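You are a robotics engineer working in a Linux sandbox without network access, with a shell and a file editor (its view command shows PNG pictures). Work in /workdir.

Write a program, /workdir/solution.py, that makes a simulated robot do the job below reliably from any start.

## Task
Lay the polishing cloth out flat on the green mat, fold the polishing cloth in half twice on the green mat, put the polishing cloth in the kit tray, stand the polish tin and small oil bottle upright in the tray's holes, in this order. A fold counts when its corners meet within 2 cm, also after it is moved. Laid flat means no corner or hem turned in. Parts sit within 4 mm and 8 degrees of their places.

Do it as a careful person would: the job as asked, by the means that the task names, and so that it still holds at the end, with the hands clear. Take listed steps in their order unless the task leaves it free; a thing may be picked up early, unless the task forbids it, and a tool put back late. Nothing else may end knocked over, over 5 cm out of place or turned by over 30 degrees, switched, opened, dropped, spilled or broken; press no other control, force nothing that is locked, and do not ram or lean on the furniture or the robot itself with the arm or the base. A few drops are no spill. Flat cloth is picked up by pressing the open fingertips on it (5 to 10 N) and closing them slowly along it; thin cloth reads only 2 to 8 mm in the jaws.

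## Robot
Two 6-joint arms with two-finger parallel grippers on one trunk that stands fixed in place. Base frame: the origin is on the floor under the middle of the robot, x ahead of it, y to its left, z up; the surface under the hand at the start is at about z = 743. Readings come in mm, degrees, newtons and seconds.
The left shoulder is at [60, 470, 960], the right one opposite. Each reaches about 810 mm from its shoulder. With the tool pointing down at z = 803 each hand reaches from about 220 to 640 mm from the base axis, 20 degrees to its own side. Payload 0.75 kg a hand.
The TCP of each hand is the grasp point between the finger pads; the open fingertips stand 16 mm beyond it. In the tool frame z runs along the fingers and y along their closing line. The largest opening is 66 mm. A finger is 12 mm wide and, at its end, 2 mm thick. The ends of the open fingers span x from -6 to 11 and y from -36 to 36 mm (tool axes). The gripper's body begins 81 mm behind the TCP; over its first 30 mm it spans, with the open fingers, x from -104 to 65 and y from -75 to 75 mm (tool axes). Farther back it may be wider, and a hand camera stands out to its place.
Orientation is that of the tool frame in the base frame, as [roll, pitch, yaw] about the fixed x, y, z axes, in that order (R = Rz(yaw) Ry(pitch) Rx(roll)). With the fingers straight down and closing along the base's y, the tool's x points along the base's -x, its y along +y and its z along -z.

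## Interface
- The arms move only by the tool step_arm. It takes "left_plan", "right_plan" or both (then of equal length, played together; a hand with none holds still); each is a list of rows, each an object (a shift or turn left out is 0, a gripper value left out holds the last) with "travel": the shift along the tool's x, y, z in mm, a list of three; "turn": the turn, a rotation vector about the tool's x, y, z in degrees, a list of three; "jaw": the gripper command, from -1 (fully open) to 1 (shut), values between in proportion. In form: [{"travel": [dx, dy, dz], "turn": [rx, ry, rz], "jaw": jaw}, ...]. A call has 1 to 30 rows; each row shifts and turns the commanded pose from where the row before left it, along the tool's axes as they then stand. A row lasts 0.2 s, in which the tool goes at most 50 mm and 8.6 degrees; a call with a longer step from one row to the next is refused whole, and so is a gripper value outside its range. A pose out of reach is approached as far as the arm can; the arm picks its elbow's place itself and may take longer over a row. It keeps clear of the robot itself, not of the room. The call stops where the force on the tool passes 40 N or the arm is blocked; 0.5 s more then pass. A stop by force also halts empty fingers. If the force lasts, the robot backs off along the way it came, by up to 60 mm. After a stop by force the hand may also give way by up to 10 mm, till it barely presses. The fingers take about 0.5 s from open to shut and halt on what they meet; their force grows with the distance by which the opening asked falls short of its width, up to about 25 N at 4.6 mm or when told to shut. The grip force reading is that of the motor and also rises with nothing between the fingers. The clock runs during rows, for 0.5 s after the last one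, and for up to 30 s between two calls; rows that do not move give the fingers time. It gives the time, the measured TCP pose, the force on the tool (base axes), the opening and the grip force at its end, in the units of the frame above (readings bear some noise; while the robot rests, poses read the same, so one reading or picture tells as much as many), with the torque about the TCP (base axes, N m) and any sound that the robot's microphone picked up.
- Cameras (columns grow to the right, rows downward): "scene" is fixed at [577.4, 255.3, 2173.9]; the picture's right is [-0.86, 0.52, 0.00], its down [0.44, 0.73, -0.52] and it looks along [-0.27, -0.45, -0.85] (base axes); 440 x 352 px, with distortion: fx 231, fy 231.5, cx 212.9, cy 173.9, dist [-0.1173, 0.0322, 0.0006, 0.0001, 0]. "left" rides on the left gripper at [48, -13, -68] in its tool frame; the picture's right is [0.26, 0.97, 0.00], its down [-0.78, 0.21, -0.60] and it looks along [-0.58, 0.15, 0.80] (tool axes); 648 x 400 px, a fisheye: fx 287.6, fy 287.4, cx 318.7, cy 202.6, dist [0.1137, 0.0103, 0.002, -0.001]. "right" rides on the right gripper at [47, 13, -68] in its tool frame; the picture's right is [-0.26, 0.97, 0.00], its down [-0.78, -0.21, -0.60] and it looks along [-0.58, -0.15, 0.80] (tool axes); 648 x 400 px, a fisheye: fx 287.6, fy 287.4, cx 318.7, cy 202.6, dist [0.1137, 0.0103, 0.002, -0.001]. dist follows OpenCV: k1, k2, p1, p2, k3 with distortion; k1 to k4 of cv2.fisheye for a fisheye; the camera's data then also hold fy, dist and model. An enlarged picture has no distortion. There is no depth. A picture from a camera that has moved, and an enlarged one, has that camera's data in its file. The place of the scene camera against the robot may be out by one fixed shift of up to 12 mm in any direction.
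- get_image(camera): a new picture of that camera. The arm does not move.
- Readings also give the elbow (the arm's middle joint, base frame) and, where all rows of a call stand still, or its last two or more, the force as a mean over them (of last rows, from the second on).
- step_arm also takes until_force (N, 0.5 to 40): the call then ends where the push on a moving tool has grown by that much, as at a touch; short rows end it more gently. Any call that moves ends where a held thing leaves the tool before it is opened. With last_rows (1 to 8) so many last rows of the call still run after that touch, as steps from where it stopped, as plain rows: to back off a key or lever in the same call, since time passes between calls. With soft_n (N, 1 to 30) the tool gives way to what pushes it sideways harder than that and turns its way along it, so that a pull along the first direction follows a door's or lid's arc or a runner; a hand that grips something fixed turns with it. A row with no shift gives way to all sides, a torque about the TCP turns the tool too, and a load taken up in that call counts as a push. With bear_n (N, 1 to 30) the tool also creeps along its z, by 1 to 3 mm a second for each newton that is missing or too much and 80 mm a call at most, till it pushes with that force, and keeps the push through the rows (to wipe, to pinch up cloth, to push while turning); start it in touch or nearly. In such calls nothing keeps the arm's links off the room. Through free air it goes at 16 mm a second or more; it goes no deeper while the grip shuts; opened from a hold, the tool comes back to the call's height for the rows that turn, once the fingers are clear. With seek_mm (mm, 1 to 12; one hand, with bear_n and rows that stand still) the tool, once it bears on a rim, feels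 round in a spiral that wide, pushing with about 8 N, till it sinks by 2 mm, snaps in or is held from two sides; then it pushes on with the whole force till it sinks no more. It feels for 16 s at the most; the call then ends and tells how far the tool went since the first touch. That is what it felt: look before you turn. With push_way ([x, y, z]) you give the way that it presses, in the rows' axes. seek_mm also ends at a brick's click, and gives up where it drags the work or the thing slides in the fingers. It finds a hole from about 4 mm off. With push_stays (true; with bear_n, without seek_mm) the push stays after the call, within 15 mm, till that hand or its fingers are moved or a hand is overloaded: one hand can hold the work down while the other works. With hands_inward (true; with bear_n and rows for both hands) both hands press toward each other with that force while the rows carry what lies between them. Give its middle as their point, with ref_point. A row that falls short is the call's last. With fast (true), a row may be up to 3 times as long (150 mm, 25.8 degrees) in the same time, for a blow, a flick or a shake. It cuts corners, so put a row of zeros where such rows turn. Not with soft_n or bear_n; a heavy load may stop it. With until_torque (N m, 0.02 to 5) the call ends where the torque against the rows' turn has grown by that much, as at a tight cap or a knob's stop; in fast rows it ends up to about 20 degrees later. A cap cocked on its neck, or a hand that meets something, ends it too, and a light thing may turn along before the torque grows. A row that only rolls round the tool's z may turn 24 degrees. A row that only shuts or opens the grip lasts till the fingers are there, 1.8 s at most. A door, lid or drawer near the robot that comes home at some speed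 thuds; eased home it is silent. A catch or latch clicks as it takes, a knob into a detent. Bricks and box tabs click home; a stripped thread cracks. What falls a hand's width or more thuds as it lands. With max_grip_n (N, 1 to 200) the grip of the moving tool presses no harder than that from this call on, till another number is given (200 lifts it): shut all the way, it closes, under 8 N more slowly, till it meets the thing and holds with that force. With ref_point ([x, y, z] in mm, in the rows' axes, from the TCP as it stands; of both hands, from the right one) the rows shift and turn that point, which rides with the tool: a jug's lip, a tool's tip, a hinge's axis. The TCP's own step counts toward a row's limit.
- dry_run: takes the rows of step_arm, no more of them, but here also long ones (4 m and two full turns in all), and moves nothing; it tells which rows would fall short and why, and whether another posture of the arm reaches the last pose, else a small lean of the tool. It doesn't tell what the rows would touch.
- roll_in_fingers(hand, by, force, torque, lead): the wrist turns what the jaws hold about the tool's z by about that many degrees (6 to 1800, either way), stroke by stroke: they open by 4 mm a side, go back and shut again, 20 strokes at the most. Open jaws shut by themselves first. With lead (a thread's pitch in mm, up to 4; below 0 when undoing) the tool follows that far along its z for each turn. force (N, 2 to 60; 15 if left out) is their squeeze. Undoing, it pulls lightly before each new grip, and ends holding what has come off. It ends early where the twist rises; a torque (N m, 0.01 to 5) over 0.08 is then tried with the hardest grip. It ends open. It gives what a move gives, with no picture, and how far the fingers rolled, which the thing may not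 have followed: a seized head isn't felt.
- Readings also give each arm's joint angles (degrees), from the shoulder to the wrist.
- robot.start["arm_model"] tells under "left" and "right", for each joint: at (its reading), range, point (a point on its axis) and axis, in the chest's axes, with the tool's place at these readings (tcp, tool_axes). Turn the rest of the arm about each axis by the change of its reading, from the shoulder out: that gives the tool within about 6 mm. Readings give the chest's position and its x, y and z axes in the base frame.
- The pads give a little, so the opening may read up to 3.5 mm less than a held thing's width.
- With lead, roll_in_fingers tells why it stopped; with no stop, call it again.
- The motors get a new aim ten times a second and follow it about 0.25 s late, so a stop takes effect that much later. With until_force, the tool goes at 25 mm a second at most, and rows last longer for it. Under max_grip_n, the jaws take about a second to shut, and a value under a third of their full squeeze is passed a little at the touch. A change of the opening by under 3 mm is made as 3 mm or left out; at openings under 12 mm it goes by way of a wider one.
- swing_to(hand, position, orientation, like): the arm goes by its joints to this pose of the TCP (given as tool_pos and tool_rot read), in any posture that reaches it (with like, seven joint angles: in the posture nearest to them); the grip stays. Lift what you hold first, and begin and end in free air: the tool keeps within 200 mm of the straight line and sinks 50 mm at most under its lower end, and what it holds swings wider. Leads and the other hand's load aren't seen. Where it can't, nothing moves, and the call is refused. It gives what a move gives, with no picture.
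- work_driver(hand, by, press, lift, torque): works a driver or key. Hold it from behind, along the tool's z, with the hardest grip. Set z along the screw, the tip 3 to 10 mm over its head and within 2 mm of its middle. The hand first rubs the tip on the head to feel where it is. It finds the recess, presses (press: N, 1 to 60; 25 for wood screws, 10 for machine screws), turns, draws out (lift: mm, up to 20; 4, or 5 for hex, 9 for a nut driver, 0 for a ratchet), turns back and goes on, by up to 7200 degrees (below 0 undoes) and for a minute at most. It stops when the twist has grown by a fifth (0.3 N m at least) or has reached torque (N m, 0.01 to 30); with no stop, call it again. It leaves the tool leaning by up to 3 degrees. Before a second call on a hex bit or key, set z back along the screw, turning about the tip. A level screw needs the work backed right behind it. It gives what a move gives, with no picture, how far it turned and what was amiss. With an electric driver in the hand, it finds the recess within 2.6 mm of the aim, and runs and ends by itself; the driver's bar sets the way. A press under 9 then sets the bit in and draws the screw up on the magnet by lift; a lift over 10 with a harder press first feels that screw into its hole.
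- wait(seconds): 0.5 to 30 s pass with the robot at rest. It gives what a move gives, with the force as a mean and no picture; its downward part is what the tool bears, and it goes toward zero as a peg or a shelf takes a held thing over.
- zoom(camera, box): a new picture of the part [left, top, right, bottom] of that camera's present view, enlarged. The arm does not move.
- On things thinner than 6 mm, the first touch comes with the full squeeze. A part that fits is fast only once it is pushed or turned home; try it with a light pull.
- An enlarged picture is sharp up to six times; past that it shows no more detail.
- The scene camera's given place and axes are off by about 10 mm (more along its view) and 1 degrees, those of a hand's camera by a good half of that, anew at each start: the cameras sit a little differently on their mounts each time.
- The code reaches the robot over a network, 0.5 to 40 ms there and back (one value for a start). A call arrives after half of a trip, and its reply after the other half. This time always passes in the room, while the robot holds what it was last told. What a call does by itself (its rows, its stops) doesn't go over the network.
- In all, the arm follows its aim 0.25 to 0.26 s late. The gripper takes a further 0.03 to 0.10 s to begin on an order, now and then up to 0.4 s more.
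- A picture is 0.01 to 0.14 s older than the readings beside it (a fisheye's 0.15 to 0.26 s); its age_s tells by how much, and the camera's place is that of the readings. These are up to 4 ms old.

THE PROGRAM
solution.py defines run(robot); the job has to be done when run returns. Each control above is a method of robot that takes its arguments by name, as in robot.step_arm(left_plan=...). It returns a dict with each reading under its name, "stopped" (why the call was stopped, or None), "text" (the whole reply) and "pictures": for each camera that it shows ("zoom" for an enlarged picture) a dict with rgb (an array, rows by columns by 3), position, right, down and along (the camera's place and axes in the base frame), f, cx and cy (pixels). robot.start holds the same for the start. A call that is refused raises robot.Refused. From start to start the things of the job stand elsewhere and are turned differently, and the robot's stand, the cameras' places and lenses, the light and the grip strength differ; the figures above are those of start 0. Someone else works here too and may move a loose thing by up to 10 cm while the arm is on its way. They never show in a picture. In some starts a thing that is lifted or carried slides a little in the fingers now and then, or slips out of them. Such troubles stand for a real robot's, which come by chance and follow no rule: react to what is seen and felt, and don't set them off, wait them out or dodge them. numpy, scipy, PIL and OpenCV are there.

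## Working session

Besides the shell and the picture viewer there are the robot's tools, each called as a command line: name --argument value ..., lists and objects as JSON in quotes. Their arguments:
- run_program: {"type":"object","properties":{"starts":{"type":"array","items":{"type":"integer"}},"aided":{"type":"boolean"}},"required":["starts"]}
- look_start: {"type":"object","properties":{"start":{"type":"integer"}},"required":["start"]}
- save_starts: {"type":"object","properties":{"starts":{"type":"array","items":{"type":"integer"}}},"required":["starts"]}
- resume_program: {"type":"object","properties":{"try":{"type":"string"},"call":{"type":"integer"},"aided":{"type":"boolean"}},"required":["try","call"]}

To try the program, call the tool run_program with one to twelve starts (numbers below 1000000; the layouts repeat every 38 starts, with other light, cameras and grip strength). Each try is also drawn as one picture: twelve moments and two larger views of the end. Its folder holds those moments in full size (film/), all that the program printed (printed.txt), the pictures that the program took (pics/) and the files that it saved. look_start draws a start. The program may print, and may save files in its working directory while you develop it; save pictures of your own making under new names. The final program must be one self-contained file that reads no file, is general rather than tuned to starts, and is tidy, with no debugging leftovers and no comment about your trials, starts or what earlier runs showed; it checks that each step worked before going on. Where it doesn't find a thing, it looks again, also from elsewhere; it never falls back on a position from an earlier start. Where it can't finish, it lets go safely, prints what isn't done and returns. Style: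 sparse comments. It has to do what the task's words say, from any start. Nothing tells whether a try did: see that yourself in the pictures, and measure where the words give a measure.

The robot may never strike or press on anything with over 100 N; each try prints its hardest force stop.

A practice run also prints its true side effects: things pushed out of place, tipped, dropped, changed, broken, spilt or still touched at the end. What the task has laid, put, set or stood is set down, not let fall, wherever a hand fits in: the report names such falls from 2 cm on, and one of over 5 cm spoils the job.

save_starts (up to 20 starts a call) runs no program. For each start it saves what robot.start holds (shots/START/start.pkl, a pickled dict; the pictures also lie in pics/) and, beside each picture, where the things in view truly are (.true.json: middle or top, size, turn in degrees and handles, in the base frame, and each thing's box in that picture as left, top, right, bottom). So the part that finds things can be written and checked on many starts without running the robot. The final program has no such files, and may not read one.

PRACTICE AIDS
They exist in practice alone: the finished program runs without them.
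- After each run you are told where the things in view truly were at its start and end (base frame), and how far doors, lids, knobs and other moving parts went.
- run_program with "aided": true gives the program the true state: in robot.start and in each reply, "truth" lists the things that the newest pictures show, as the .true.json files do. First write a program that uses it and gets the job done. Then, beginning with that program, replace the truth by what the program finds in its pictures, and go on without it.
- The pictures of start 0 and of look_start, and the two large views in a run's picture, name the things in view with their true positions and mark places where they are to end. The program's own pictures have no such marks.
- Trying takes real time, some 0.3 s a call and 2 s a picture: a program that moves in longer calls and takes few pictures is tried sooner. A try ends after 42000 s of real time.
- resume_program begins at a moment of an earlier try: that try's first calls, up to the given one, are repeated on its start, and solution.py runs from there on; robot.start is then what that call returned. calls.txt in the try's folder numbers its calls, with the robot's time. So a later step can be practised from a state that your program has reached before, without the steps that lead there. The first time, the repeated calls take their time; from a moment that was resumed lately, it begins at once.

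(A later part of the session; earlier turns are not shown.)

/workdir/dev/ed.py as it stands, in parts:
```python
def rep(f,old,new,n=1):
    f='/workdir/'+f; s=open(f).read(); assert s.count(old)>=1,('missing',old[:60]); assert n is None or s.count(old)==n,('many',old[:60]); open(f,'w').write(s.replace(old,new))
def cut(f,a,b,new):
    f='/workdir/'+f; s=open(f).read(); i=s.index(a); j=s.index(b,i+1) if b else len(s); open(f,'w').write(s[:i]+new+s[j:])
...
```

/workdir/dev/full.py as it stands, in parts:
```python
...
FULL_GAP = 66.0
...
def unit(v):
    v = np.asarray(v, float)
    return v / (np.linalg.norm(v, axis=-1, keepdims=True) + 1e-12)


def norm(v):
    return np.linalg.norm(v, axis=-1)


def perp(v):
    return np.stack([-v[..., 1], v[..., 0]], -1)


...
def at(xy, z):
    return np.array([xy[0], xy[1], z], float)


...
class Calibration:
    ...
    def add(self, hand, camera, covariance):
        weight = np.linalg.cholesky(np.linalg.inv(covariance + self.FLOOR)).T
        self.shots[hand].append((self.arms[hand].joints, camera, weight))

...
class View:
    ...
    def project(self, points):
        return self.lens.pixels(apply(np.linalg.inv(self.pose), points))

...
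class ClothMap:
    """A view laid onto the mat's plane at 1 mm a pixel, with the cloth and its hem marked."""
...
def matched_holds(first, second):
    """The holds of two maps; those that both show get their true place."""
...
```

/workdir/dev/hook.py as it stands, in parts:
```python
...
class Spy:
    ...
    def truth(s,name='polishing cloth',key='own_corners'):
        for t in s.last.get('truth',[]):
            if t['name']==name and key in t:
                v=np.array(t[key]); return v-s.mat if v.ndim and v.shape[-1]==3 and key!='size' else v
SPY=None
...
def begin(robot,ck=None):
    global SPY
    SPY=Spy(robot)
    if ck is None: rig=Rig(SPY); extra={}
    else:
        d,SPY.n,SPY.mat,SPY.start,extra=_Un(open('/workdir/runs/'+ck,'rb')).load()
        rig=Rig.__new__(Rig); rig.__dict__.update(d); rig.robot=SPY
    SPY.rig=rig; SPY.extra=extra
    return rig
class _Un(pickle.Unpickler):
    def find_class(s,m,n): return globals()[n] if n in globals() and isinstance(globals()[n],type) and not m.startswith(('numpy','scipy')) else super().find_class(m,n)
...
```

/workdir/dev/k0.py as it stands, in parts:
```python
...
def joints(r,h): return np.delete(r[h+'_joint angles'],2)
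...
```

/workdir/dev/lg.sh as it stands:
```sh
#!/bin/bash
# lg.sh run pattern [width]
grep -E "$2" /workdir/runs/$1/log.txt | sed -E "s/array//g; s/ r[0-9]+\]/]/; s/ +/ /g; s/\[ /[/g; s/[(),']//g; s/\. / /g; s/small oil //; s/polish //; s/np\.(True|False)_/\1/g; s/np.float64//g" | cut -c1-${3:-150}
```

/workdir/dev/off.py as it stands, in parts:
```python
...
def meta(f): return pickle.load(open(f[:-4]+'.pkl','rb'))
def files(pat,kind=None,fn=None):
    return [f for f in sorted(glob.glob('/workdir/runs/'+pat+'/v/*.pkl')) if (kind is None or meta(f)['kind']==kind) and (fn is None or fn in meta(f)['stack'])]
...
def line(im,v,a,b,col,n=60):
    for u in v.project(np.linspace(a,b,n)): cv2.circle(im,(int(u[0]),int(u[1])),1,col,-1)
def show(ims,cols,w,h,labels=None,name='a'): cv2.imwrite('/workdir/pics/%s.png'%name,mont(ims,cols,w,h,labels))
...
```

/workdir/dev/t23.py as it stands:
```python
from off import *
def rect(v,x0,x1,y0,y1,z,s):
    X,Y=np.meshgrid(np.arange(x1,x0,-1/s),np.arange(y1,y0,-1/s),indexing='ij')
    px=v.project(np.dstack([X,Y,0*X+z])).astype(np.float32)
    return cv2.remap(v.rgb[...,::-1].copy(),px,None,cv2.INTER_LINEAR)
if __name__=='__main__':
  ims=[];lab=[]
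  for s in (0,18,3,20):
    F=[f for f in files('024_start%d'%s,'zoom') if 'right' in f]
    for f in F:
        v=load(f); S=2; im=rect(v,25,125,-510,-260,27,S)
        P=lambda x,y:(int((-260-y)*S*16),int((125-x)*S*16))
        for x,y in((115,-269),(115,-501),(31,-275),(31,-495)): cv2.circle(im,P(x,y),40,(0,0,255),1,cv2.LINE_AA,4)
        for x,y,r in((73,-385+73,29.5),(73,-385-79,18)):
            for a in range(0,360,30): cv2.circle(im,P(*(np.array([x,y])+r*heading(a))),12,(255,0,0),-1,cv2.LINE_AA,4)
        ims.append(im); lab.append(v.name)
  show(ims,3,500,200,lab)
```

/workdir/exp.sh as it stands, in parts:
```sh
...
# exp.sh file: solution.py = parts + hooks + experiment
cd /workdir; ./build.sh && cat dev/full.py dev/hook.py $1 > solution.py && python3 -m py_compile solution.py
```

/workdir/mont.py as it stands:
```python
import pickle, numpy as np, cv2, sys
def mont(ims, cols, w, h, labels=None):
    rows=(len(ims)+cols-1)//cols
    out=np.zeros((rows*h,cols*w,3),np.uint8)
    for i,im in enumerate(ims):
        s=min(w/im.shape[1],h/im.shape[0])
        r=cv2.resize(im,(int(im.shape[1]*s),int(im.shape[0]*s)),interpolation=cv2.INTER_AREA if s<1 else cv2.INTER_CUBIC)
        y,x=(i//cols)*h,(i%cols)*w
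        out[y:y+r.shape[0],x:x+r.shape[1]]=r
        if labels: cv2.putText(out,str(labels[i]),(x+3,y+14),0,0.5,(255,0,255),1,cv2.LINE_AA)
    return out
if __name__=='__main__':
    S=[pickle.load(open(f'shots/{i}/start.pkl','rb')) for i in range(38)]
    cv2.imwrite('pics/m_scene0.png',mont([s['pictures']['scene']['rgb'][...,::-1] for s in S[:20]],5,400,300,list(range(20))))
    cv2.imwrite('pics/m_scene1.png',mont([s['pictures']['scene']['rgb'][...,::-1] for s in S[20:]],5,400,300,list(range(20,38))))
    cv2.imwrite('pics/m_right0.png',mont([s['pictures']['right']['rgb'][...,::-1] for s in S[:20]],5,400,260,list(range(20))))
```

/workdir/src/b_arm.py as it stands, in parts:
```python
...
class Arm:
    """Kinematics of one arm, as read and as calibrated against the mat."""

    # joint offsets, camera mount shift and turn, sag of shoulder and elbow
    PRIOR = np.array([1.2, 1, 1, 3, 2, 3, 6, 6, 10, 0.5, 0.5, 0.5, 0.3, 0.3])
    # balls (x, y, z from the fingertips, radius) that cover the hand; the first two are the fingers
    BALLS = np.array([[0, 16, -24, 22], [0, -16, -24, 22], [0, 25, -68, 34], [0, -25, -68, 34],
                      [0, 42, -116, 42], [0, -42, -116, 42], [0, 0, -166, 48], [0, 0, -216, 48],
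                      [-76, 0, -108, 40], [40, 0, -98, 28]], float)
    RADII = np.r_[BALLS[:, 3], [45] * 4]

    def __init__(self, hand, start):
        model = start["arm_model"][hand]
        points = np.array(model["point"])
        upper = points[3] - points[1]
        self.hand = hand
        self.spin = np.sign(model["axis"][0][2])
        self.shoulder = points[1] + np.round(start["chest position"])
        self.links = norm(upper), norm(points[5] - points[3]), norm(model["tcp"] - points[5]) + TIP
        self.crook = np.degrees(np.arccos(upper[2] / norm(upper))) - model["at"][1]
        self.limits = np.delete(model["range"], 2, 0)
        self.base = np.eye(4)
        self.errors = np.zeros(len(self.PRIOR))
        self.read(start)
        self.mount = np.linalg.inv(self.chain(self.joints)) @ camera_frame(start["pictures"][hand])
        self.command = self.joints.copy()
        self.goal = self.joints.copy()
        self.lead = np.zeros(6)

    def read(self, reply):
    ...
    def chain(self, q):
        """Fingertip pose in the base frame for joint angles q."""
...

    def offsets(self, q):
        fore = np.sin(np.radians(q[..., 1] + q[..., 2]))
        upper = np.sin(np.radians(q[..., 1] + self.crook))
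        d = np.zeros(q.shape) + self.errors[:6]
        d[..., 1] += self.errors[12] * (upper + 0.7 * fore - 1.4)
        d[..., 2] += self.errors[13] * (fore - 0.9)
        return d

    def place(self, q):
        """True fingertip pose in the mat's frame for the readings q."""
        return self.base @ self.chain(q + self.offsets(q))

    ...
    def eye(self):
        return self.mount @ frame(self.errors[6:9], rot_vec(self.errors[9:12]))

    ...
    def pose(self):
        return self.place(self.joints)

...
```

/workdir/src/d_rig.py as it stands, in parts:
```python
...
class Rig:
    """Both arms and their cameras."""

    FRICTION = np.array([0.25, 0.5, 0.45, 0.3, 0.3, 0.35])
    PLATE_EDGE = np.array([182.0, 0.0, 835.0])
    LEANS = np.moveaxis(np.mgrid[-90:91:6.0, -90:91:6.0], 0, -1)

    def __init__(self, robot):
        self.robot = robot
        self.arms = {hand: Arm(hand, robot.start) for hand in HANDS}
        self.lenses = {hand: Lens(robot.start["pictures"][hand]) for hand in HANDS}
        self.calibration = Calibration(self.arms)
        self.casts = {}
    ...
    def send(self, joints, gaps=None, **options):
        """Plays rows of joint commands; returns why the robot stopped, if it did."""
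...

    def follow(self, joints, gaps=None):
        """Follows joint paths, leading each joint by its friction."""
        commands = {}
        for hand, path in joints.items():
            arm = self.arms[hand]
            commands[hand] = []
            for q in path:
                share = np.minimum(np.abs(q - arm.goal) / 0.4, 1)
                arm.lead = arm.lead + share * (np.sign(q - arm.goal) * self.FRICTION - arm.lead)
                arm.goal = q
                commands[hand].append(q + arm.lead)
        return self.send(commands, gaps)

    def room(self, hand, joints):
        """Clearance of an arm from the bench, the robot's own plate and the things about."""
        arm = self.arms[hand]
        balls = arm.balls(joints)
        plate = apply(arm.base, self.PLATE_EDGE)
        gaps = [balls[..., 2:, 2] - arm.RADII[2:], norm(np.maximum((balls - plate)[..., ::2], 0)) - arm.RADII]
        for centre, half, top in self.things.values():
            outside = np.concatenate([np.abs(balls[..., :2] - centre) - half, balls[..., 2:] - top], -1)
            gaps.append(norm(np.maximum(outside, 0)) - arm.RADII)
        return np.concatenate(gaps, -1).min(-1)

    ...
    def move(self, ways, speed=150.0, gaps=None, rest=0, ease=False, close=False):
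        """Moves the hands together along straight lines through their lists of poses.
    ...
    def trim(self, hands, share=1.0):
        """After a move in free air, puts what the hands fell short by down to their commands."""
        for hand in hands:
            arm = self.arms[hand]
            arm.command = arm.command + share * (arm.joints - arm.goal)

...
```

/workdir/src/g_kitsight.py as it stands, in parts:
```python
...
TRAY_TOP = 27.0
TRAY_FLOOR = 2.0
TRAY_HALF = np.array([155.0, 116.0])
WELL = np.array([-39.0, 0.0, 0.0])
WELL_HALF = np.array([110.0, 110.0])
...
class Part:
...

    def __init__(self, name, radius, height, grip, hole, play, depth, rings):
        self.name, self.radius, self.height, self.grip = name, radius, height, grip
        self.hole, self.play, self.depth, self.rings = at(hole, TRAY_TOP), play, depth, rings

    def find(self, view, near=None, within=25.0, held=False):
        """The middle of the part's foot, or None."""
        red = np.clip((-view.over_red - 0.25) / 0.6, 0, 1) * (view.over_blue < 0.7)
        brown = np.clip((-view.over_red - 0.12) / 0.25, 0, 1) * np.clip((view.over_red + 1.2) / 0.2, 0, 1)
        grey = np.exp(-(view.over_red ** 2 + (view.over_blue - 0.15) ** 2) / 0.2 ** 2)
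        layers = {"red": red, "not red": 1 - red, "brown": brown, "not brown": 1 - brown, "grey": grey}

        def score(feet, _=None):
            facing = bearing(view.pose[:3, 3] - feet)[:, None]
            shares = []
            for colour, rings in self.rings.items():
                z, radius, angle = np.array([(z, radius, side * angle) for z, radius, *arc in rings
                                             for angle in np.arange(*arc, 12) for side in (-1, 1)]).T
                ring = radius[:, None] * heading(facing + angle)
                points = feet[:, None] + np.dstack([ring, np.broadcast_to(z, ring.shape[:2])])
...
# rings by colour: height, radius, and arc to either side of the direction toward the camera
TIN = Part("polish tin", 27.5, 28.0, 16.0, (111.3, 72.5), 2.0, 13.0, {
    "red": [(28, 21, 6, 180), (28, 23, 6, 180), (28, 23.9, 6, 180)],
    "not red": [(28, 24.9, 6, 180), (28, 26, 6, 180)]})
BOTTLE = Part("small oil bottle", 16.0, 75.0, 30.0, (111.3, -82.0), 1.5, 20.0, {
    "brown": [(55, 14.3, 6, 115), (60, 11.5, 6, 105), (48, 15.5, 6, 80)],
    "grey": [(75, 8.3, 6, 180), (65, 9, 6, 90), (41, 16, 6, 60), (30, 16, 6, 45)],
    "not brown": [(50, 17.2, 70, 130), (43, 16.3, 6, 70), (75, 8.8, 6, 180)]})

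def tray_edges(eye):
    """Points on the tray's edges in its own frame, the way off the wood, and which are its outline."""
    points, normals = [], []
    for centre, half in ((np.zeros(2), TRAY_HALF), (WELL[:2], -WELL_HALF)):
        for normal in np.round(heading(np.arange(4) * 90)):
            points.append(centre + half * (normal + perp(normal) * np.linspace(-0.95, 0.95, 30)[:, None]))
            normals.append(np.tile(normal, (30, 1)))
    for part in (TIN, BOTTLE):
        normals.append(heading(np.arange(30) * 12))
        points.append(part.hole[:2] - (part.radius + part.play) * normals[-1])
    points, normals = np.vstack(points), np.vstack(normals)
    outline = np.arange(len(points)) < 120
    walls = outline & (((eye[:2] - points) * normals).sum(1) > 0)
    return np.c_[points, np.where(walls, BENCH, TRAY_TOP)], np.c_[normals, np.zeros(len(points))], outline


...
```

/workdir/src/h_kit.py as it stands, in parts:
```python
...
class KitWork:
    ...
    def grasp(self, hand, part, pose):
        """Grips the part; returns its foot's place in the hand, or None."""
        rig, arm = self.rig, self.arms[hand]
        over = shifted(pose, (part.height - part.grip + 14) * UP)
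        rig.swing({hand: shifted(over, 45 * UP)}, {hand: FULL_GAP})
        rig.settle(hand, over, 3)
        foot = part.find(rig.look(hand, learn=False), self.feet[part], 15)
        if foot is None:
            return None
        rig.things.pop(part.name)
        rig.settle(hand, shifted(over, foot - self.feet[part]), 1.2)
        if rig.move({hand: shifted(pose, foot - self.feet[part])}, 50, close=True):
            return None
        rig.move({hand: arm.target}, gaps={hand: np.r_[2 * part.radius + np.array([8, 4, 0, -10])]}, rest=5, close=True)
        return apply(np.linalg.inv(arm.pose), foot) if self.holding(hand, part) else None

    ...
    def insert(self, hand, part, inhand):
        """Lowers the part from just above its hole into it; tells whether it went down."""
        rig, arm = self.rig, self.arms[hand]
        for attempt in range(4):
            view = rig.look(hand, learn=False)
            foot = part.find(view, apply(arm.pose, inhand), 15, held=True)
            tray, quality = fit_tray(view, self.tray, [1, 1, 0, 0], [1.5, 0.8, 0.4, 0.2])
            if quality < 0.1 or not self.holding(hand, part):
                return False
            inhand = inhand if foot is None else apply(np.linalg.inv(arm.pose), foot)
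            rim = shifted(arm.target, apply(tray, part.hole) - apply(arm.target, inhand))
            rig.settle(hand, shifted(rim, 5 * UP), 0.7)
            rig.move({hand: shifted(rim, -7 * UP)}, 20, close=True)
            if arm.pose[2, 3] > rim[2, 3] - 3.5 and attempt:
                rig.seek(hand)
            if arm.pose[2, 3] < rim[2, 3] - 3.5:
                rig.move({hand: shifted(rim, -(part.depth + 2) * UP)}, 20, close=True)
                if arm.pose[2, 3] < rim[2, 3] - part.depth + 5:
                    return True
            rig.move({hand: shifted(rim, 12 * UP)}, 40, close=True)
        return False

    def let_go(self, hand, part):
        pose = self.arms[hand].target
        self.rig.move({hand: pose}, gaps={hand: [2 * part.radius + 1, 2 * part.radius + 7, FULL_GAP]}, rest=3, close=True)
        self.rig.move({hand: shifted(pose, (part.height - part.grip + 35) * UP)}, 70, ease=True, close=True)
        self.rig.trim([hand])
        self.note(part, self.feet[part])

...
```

```bash
cd /workdir/dev; python3 - <<'P'
from ed import *
rep('src/b_arm.py','''    RADII = np.r_[BALLS[:, 3], [45] * 4]
''','''    RADII = np.r_[BALLS[:, 3], [45] * 4]
    # how far each joint stays off its command: degrees, degrees per burden, degrees per N m
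    FRICTION = np.array([0.3, 0.0, 0.25, 0.15, 0.13, 0.33])
    DRAG = np.array([0.0, 0.55, 0.27, 0.0, 0.0, 0.0])
    SAG = np.array([0.0, 0.95, 0.6, 0.0, 0.0, 0.0])
    SOFTNESS = np.array([0.3, 0.28, 0.24, 0.6, 0.24, 0.0])
''')
rep('src/b_arm.py','''        self.command = self.joints.copy()
        self.goal = self.joints.copy()
        self.lead = np.zeros(6)
''','''        self.command = self.joints - 0.7 * self.SAG * self.burden(self.joints)
        self.goal = self.joints.copy()
        self.lead = np.zeros(6)
        self.bias = np.zeros(6)
''')
cut('src/b_arm.py','    def offsets(self, q):','    def place(','''    def burden(self, q):
        """How heavily the arm's weight bears on each joint."""
        load = np.zeros(q.shape)
        load[..., 2] = np.sin(np.radians(q[..., 1] + q[..., 2]))
        load[..., 1] = np.sin(np.radians(q[..., 1] + self.crook)) + 0.7 * load[..., 2]
        return load

    def offsets(self, q):
        return self.errors[:6] + np.r_[0, self.errors[12:], 0, 0, 0] * (self.burden(q) - [0, 1.4, 0.9, 0, 0, 0])

    def aim(self, q, press):
        """The command that takes the joints on to q, and there presses down with so many newtons."""
        self.lead = self.lead + np.minimum(np.abs(q - self.goal) / 0.4, 1) * (np.sign(q - self.goal) - self.lead)
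        self.goal = q
        burden = self.burden(q)
        levers = np.degrees(self.chain(q) - self.chain(q + np.eye(6)))[:, 2, 3] / 1000
        friction = self.lead * (self.FRICTION + self.DRAG * np.abs(burden))
        return q + self.bias + friction - self.SAG * burden + self.SOFTNESS * levers * press

''')
rep('src/d_rig.py','''    FRICTION = np.array([0.25, 0.5, 0.45, 0.3, 0.3, 0.35])
''','')
cut('src/d_rig.py','    def follow(','    def room(','''    def follow(self, joints, gaps=None, press=0.0):
        """Follows joint paths; gaps and press may change from row to row."""
        return self.send({hand: [self.arms[hand].aim(*row) for row in zip(path, np.broadcast_to(press, len(path)))]
                          for hand, path in joints.items()}, gaps)

    def jaws(self, hands, gaps, press=0.0):
        """Takes the jaws through these gaps, with the hands standing still."""
        return self.follow({hand: [self.arms[hand].goal] * len(gaps) for hand in hands}, dict.fromkeys(hands, gaps), press)

''')
rep('src/d_rig.py','''            arm.command = arm.command + share * (arm.joints - arm.goal)''','''            arm.bias = np.clip(arm.bias + share * (arm.goal - arm.joints), -1.5, 1.5)''')
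rep('src/d_rig.py','''puts what the hands fell short by down to their commands''','''makes up for what the hands fell short by''')
rep('src/h_kit.py','''        rig.move({hand: arm.target}, gaps={hand: np.r_[2 * part.radius + np.array([8, 4, 0, -10])]}, rest=5, close=True)''','''        rig.jaws([hand], 2 * part.radius + np.array([8, 4, 0, -10, -10]))''')
rep('src/h_kit.py','''        self.rig.move({hand: pose}, gaps={hand: [2 * part.radius + 1, 2 * part.radius + 7, FULL_GAP]}, rest=3, close=True)''','''        self.rig.jaws([hand], [2 * part.radius + 1, 2 * part.radius + 7, FULL_GAP])''')
rep('src/g_kitsight.py','2.0, 13.0, {','2.0, {'); rep('src/g_kitsight.py','1.5, 20.0, {','1.5, {')
rep('src/g_kitsight.py','play, depth, rings):','play, rings):'); rep('src/g_kitsight.py','self.play, self.depth, self.rings = at(hole, TRAY_TOP), play, depth, rings','self.play, self.rings = at(hole, TRAY_TOP), play, rings')
rep('src/g_kitsight.py','TRAY_FLOOR = 2.0\n','TRAY_FLOOR = 2.0\nHOLE_DEPTH = 14.0\n'); rep('src/h_kit.py','part.depth','HOLE_DEPTH',None)
rep('src/g_kitsight.py','27.5, 28.0, 16.0','27.5, 28.0, 17.0')
cut('src/g_kitsight.py','    "brown": [(55','\n\n\ndef tray_edges','''    "brown": [(55, 12.5, 6, 115), (60, 10.8, 6, 100), (48.5, 15.5, 6, 55)],
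    "grey": [(75, 8.6, 6, 180), (64.5, 9.2, 6, 75), (45.5, 16, 6, 55), (43, 16, 6, 55)],
    "not grey": [(75, 10.3, 114, 180), (61.5, 9.8, 6, 70)],
    "not brown": [(50, 16.5, 70, 130), (45.5, 16, 6, 60), (64, 9.2, 6, 75)]})''')
rep('src/g_kitsight.py','''        layers = {"red": red, "not red": 1 - red, "brown": brown, "not brown": 1 - brown, "grey": grey}
''','''        layers = {"red": red, "brown": brown, "grey": grey}
        layers.update({"not " + colour: 1 - layer for colour, layer in layers.items()})
''')
rep('dev/hook.py',"rig.robot=SPY\n","rig.robot=SPY\n        for a in rig.arms.values():\n            if not hasattr(a,'bias'): a.bias=np.zeros(6); a.command=a.command-a.SAG*a.burden(a.goal); a.lead=np.sign(a.lead)\n")
P
../build.sh; cat > t31.py <<'P'
from off import *
_c=full.climb; Q=[]
def c(*a): r=_c(*a); Q.append(r[1]); return r
full.climb=c; R={}
for f in files('025_*'):
    m=meta(f); fn=[x for x in m['stack'] if x in('grasp','insert','inspect')]
    if not fn or fn[0]=='inspect' and m['kind']=='look': continue
    v=load(f)
    for part in(TIN,BOTTLE):
        t=truth(v,part.name,'centre')
        if t is None: continue
        t=t-[0,0,part.height/2]; d=(t-v.pose[:3,3])[:2]
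        if norm(d)>(80 if fn[0]!='inspect' else 200) or np.abs(v.project(t)-v.lens.size/2).max()>300: continue
        Q[:]=[0]; p=part.find(v,t,15,fn[0]=='insert')
        R.setdefault((part.name,fn[0]),[]).append([np.nan]*3+[Q[-1]] if p is None else [(p-t)[:2]@unit(d),(p-t)[:2]@perp(unit(d)),p[2]-t[2],Q[-1]])
for k,x in R.items(): x=np.array(x); print(k,len(x),np.nanmean(x,0),np.nanstd(x,0),np.sort(x[:,3])[:4])
P
python3 t31.py; cd ../runs; for s in 0 5 9 18 25 26; do echo == $s; ../dev/lg.sh 013_start$s 'drape|patch' 400 | awk '{ if ($3=="patch") printf "P%s ", $NF; else printf "[%s %s %s] ", $4,$5,$6 }'; echo; done; cat 013_*/log.txt 009_*/log.txt| grep ' pinch ' | python3 -c "
import sys,re,collections
C=collections.defaultdict(list)
for l in sys.stdin:
    r=eval(l[l.index('('):].replace('np.True_','1').replace('np.False_','0'))
    for h,p,y,t in r[2]: C[round(t/6)*6].append(r[1][h=='right']>.4)
print({k:(sum(v),len(v)) for k,v in sorted(C.items())})"
```

```text
('polish tin', 'inspect') 9 [0.18 0.51 0.   0.76] [0.32 0.51 0.   0.1 ] [0.48 0.75 0.77 0.79]
('small oil bottle', 'inspect') 8 [0.7  0.78 0.   0.49] [0.39 0.65 0.   0.11] [0.24 0.45 0.48 0.49]
('polish tin', 'grasp') 8 [-0.47  0.08  0.    0.78] [0.55 1.02 0.   0.08] [0.62 0.69 0.79 0.82]
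('polish tin', 'insert') 4 [-0.21  0.29  1.54  0.88] [0.57 0.35 1.5  0.03] [0.85 0.87 0.89 0.93]
('small oil bottle', 'grasp') 12 [-0.66  0.05  0.    0.47] [0.45 1.03 0.   0.12] [0.25 0.26 0.35 0.42]
('small oil bottle', 'insert') 16 [-0.15 -0.14  0.78  0.48] [0.81 0.68 1.11 0.03] [0.44 0.45 0.45 0.46]
== 0
P0.24 [True 416 408] [True 334 334] P0.39 [True 416 409] [True 334 297] P0.89 [True 334 312] P0.91 [True 383 380] [True 410 410] [True 413 402] P0.28 P0.33 [True 379 378] [True 385 382] [True 334 310] P0.87 [True 420 413] [True 430 422] [True 414 393] [True 388 372] P0.38 [True 413 411] [True 334 305] P0.59 [True 415 408] [True 334 333] P0.39 [True 395 396] [True 409 405] [True 334 332] 
== 5
P0.3 [True 334 336] P0.64 [True 334 292] P0.88 [True 416 410] [True 418 401] [True 334 330] P0.48 [True 414 409] [True 334 309] P0.95 P0.49 P0.3 
== 9
P0.25 [True 334 314] P0.59 [True 334 312] P0.95 [True 334 295] P0.95 [True 399 396] [True 334 331] P0.42 [True 334 302] P0.84 [True 398 392] [True 398 379] [True 417 417] [True 419 417] [True 334 336] P0.49 [True 414 411] [True 334 300] P0.83 P0.82 [True 391 395] [True 394 382] [True 334 270] P0.64 [True 400 399] [True 398 391] [True 334 290] 
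== 18
P0.28 [True 414 402] [True 426 420] [True 402 396] [True 334 308] P0.98 P0.98 P0.48 
== 25
P0.25 [True 334 323] P0.99 P0.98 P0.97 
== 26
P0.27 [True 410 404] [True 334 335] P0.36 [True 408 403] [True 417 405] [True 395 395] [True 334 300] P0.86 [True 334 311] P0.87 [True 334 333] P0.34 [True 334 331] P0.55 [True 334 296] P0.93 [True 334 332] P0.31 P0.38 P0.39 
{0: (110, 118), 6: (27, 29), 12: (11, 13), 18: (12, 14), 24: (10, 11), 30: (3, 3), 36: (5, 5), 42: (1, 2)}
```

```bash
cd /workdir/dev; cat > t32.py <<'P'
from off import *
from t23 import rect
ims=[];lab=[];seen=set()
for f in files(sys.argv[1],'zoom'):
    m=meta(f); o=[t for t in m['truth'] or [] if t['name']=='polishing cloth']
    if not o or o[0]['lies_open']<float(sys.argv[2]): continue
    key=(f.split('/')[-3],str(np.round(np.array(o[0]['own_corners'])/8)))
    if key in seen or m['hand']!=sys.argv[3]: continue
    seen.add(key); v=load(f); im=rect(v,-250,250,-250,250,2,.64)
    for c in truth(v): cv2.circle(im,(int((250-c[1])*.64),int((250-c[0])*.64)),3,(255,0,0),1)
    ims.append(im); lab.append(v.name[4:-5]+' %.2f'%o[0]['lies_open'])
show(ims[:20],5,320,320,lab)
P
python3 t32.py '013_*' 0.8 left
```

```text
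(no output)
```

View /workdir/pics/a.png

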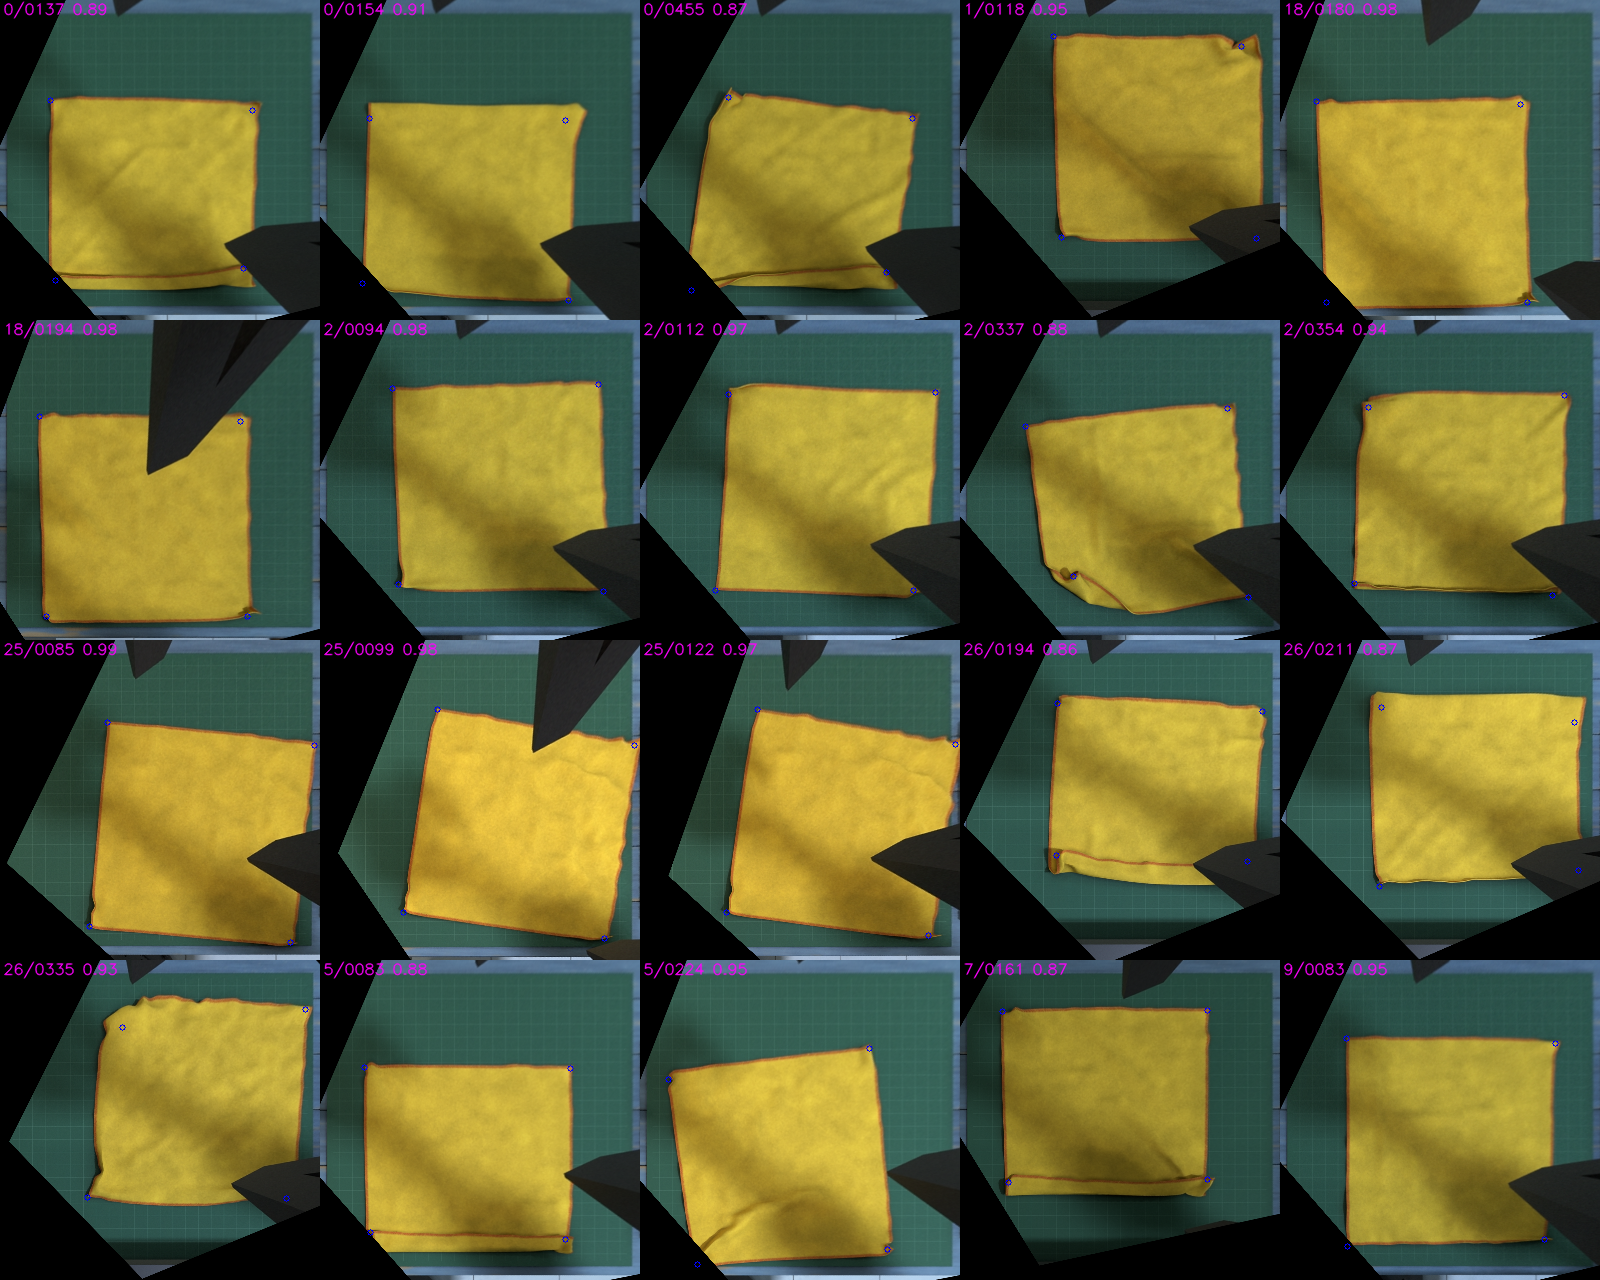

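```bash
cd /workdir/dev; cat > t33.py <<'P'
from off import *
from t23 import rect
ims=[];lab=[]
for run in ['013_start%d'%s for s in(0,1,2,3,5,7,9,18,25,26)]:
    V=[load(f) for f in files(run,'zoom')[:2]]; t=truth(V[0]); c=t.mean(0); H=matched_holds(*[ClothMap(v) for v in V]); S=1.0; R=160
    im=rect(V[1],c[0]-R+20,c[0]+R+20,c[1]-R-20,c[1]+R-20,2,S); P=lambda p:(int((c[1]+R-20-p[1])*S),int((c[0]+R+20-p[0])*S))
    for k,n in zip(t,'BDCA'): cv2.circle(im,P(k),3,(255,0,0),1)
    for k in H:
        if k.grade>.12: cv2.line(im,P(k.point),P(k.point[:2]+15*k.inward),(0,0,255),1); cv2.putText(im,'%d'%(100*k.grade),P(k.point[:2]-12*k.inward+[-4,8]),0,.45,(255,255,255),1)
    ims.append(im); lab.append(run[9:])
show(ims,5,320,320,lab)
P
python3 t33.py
```

```text
(no output)
```

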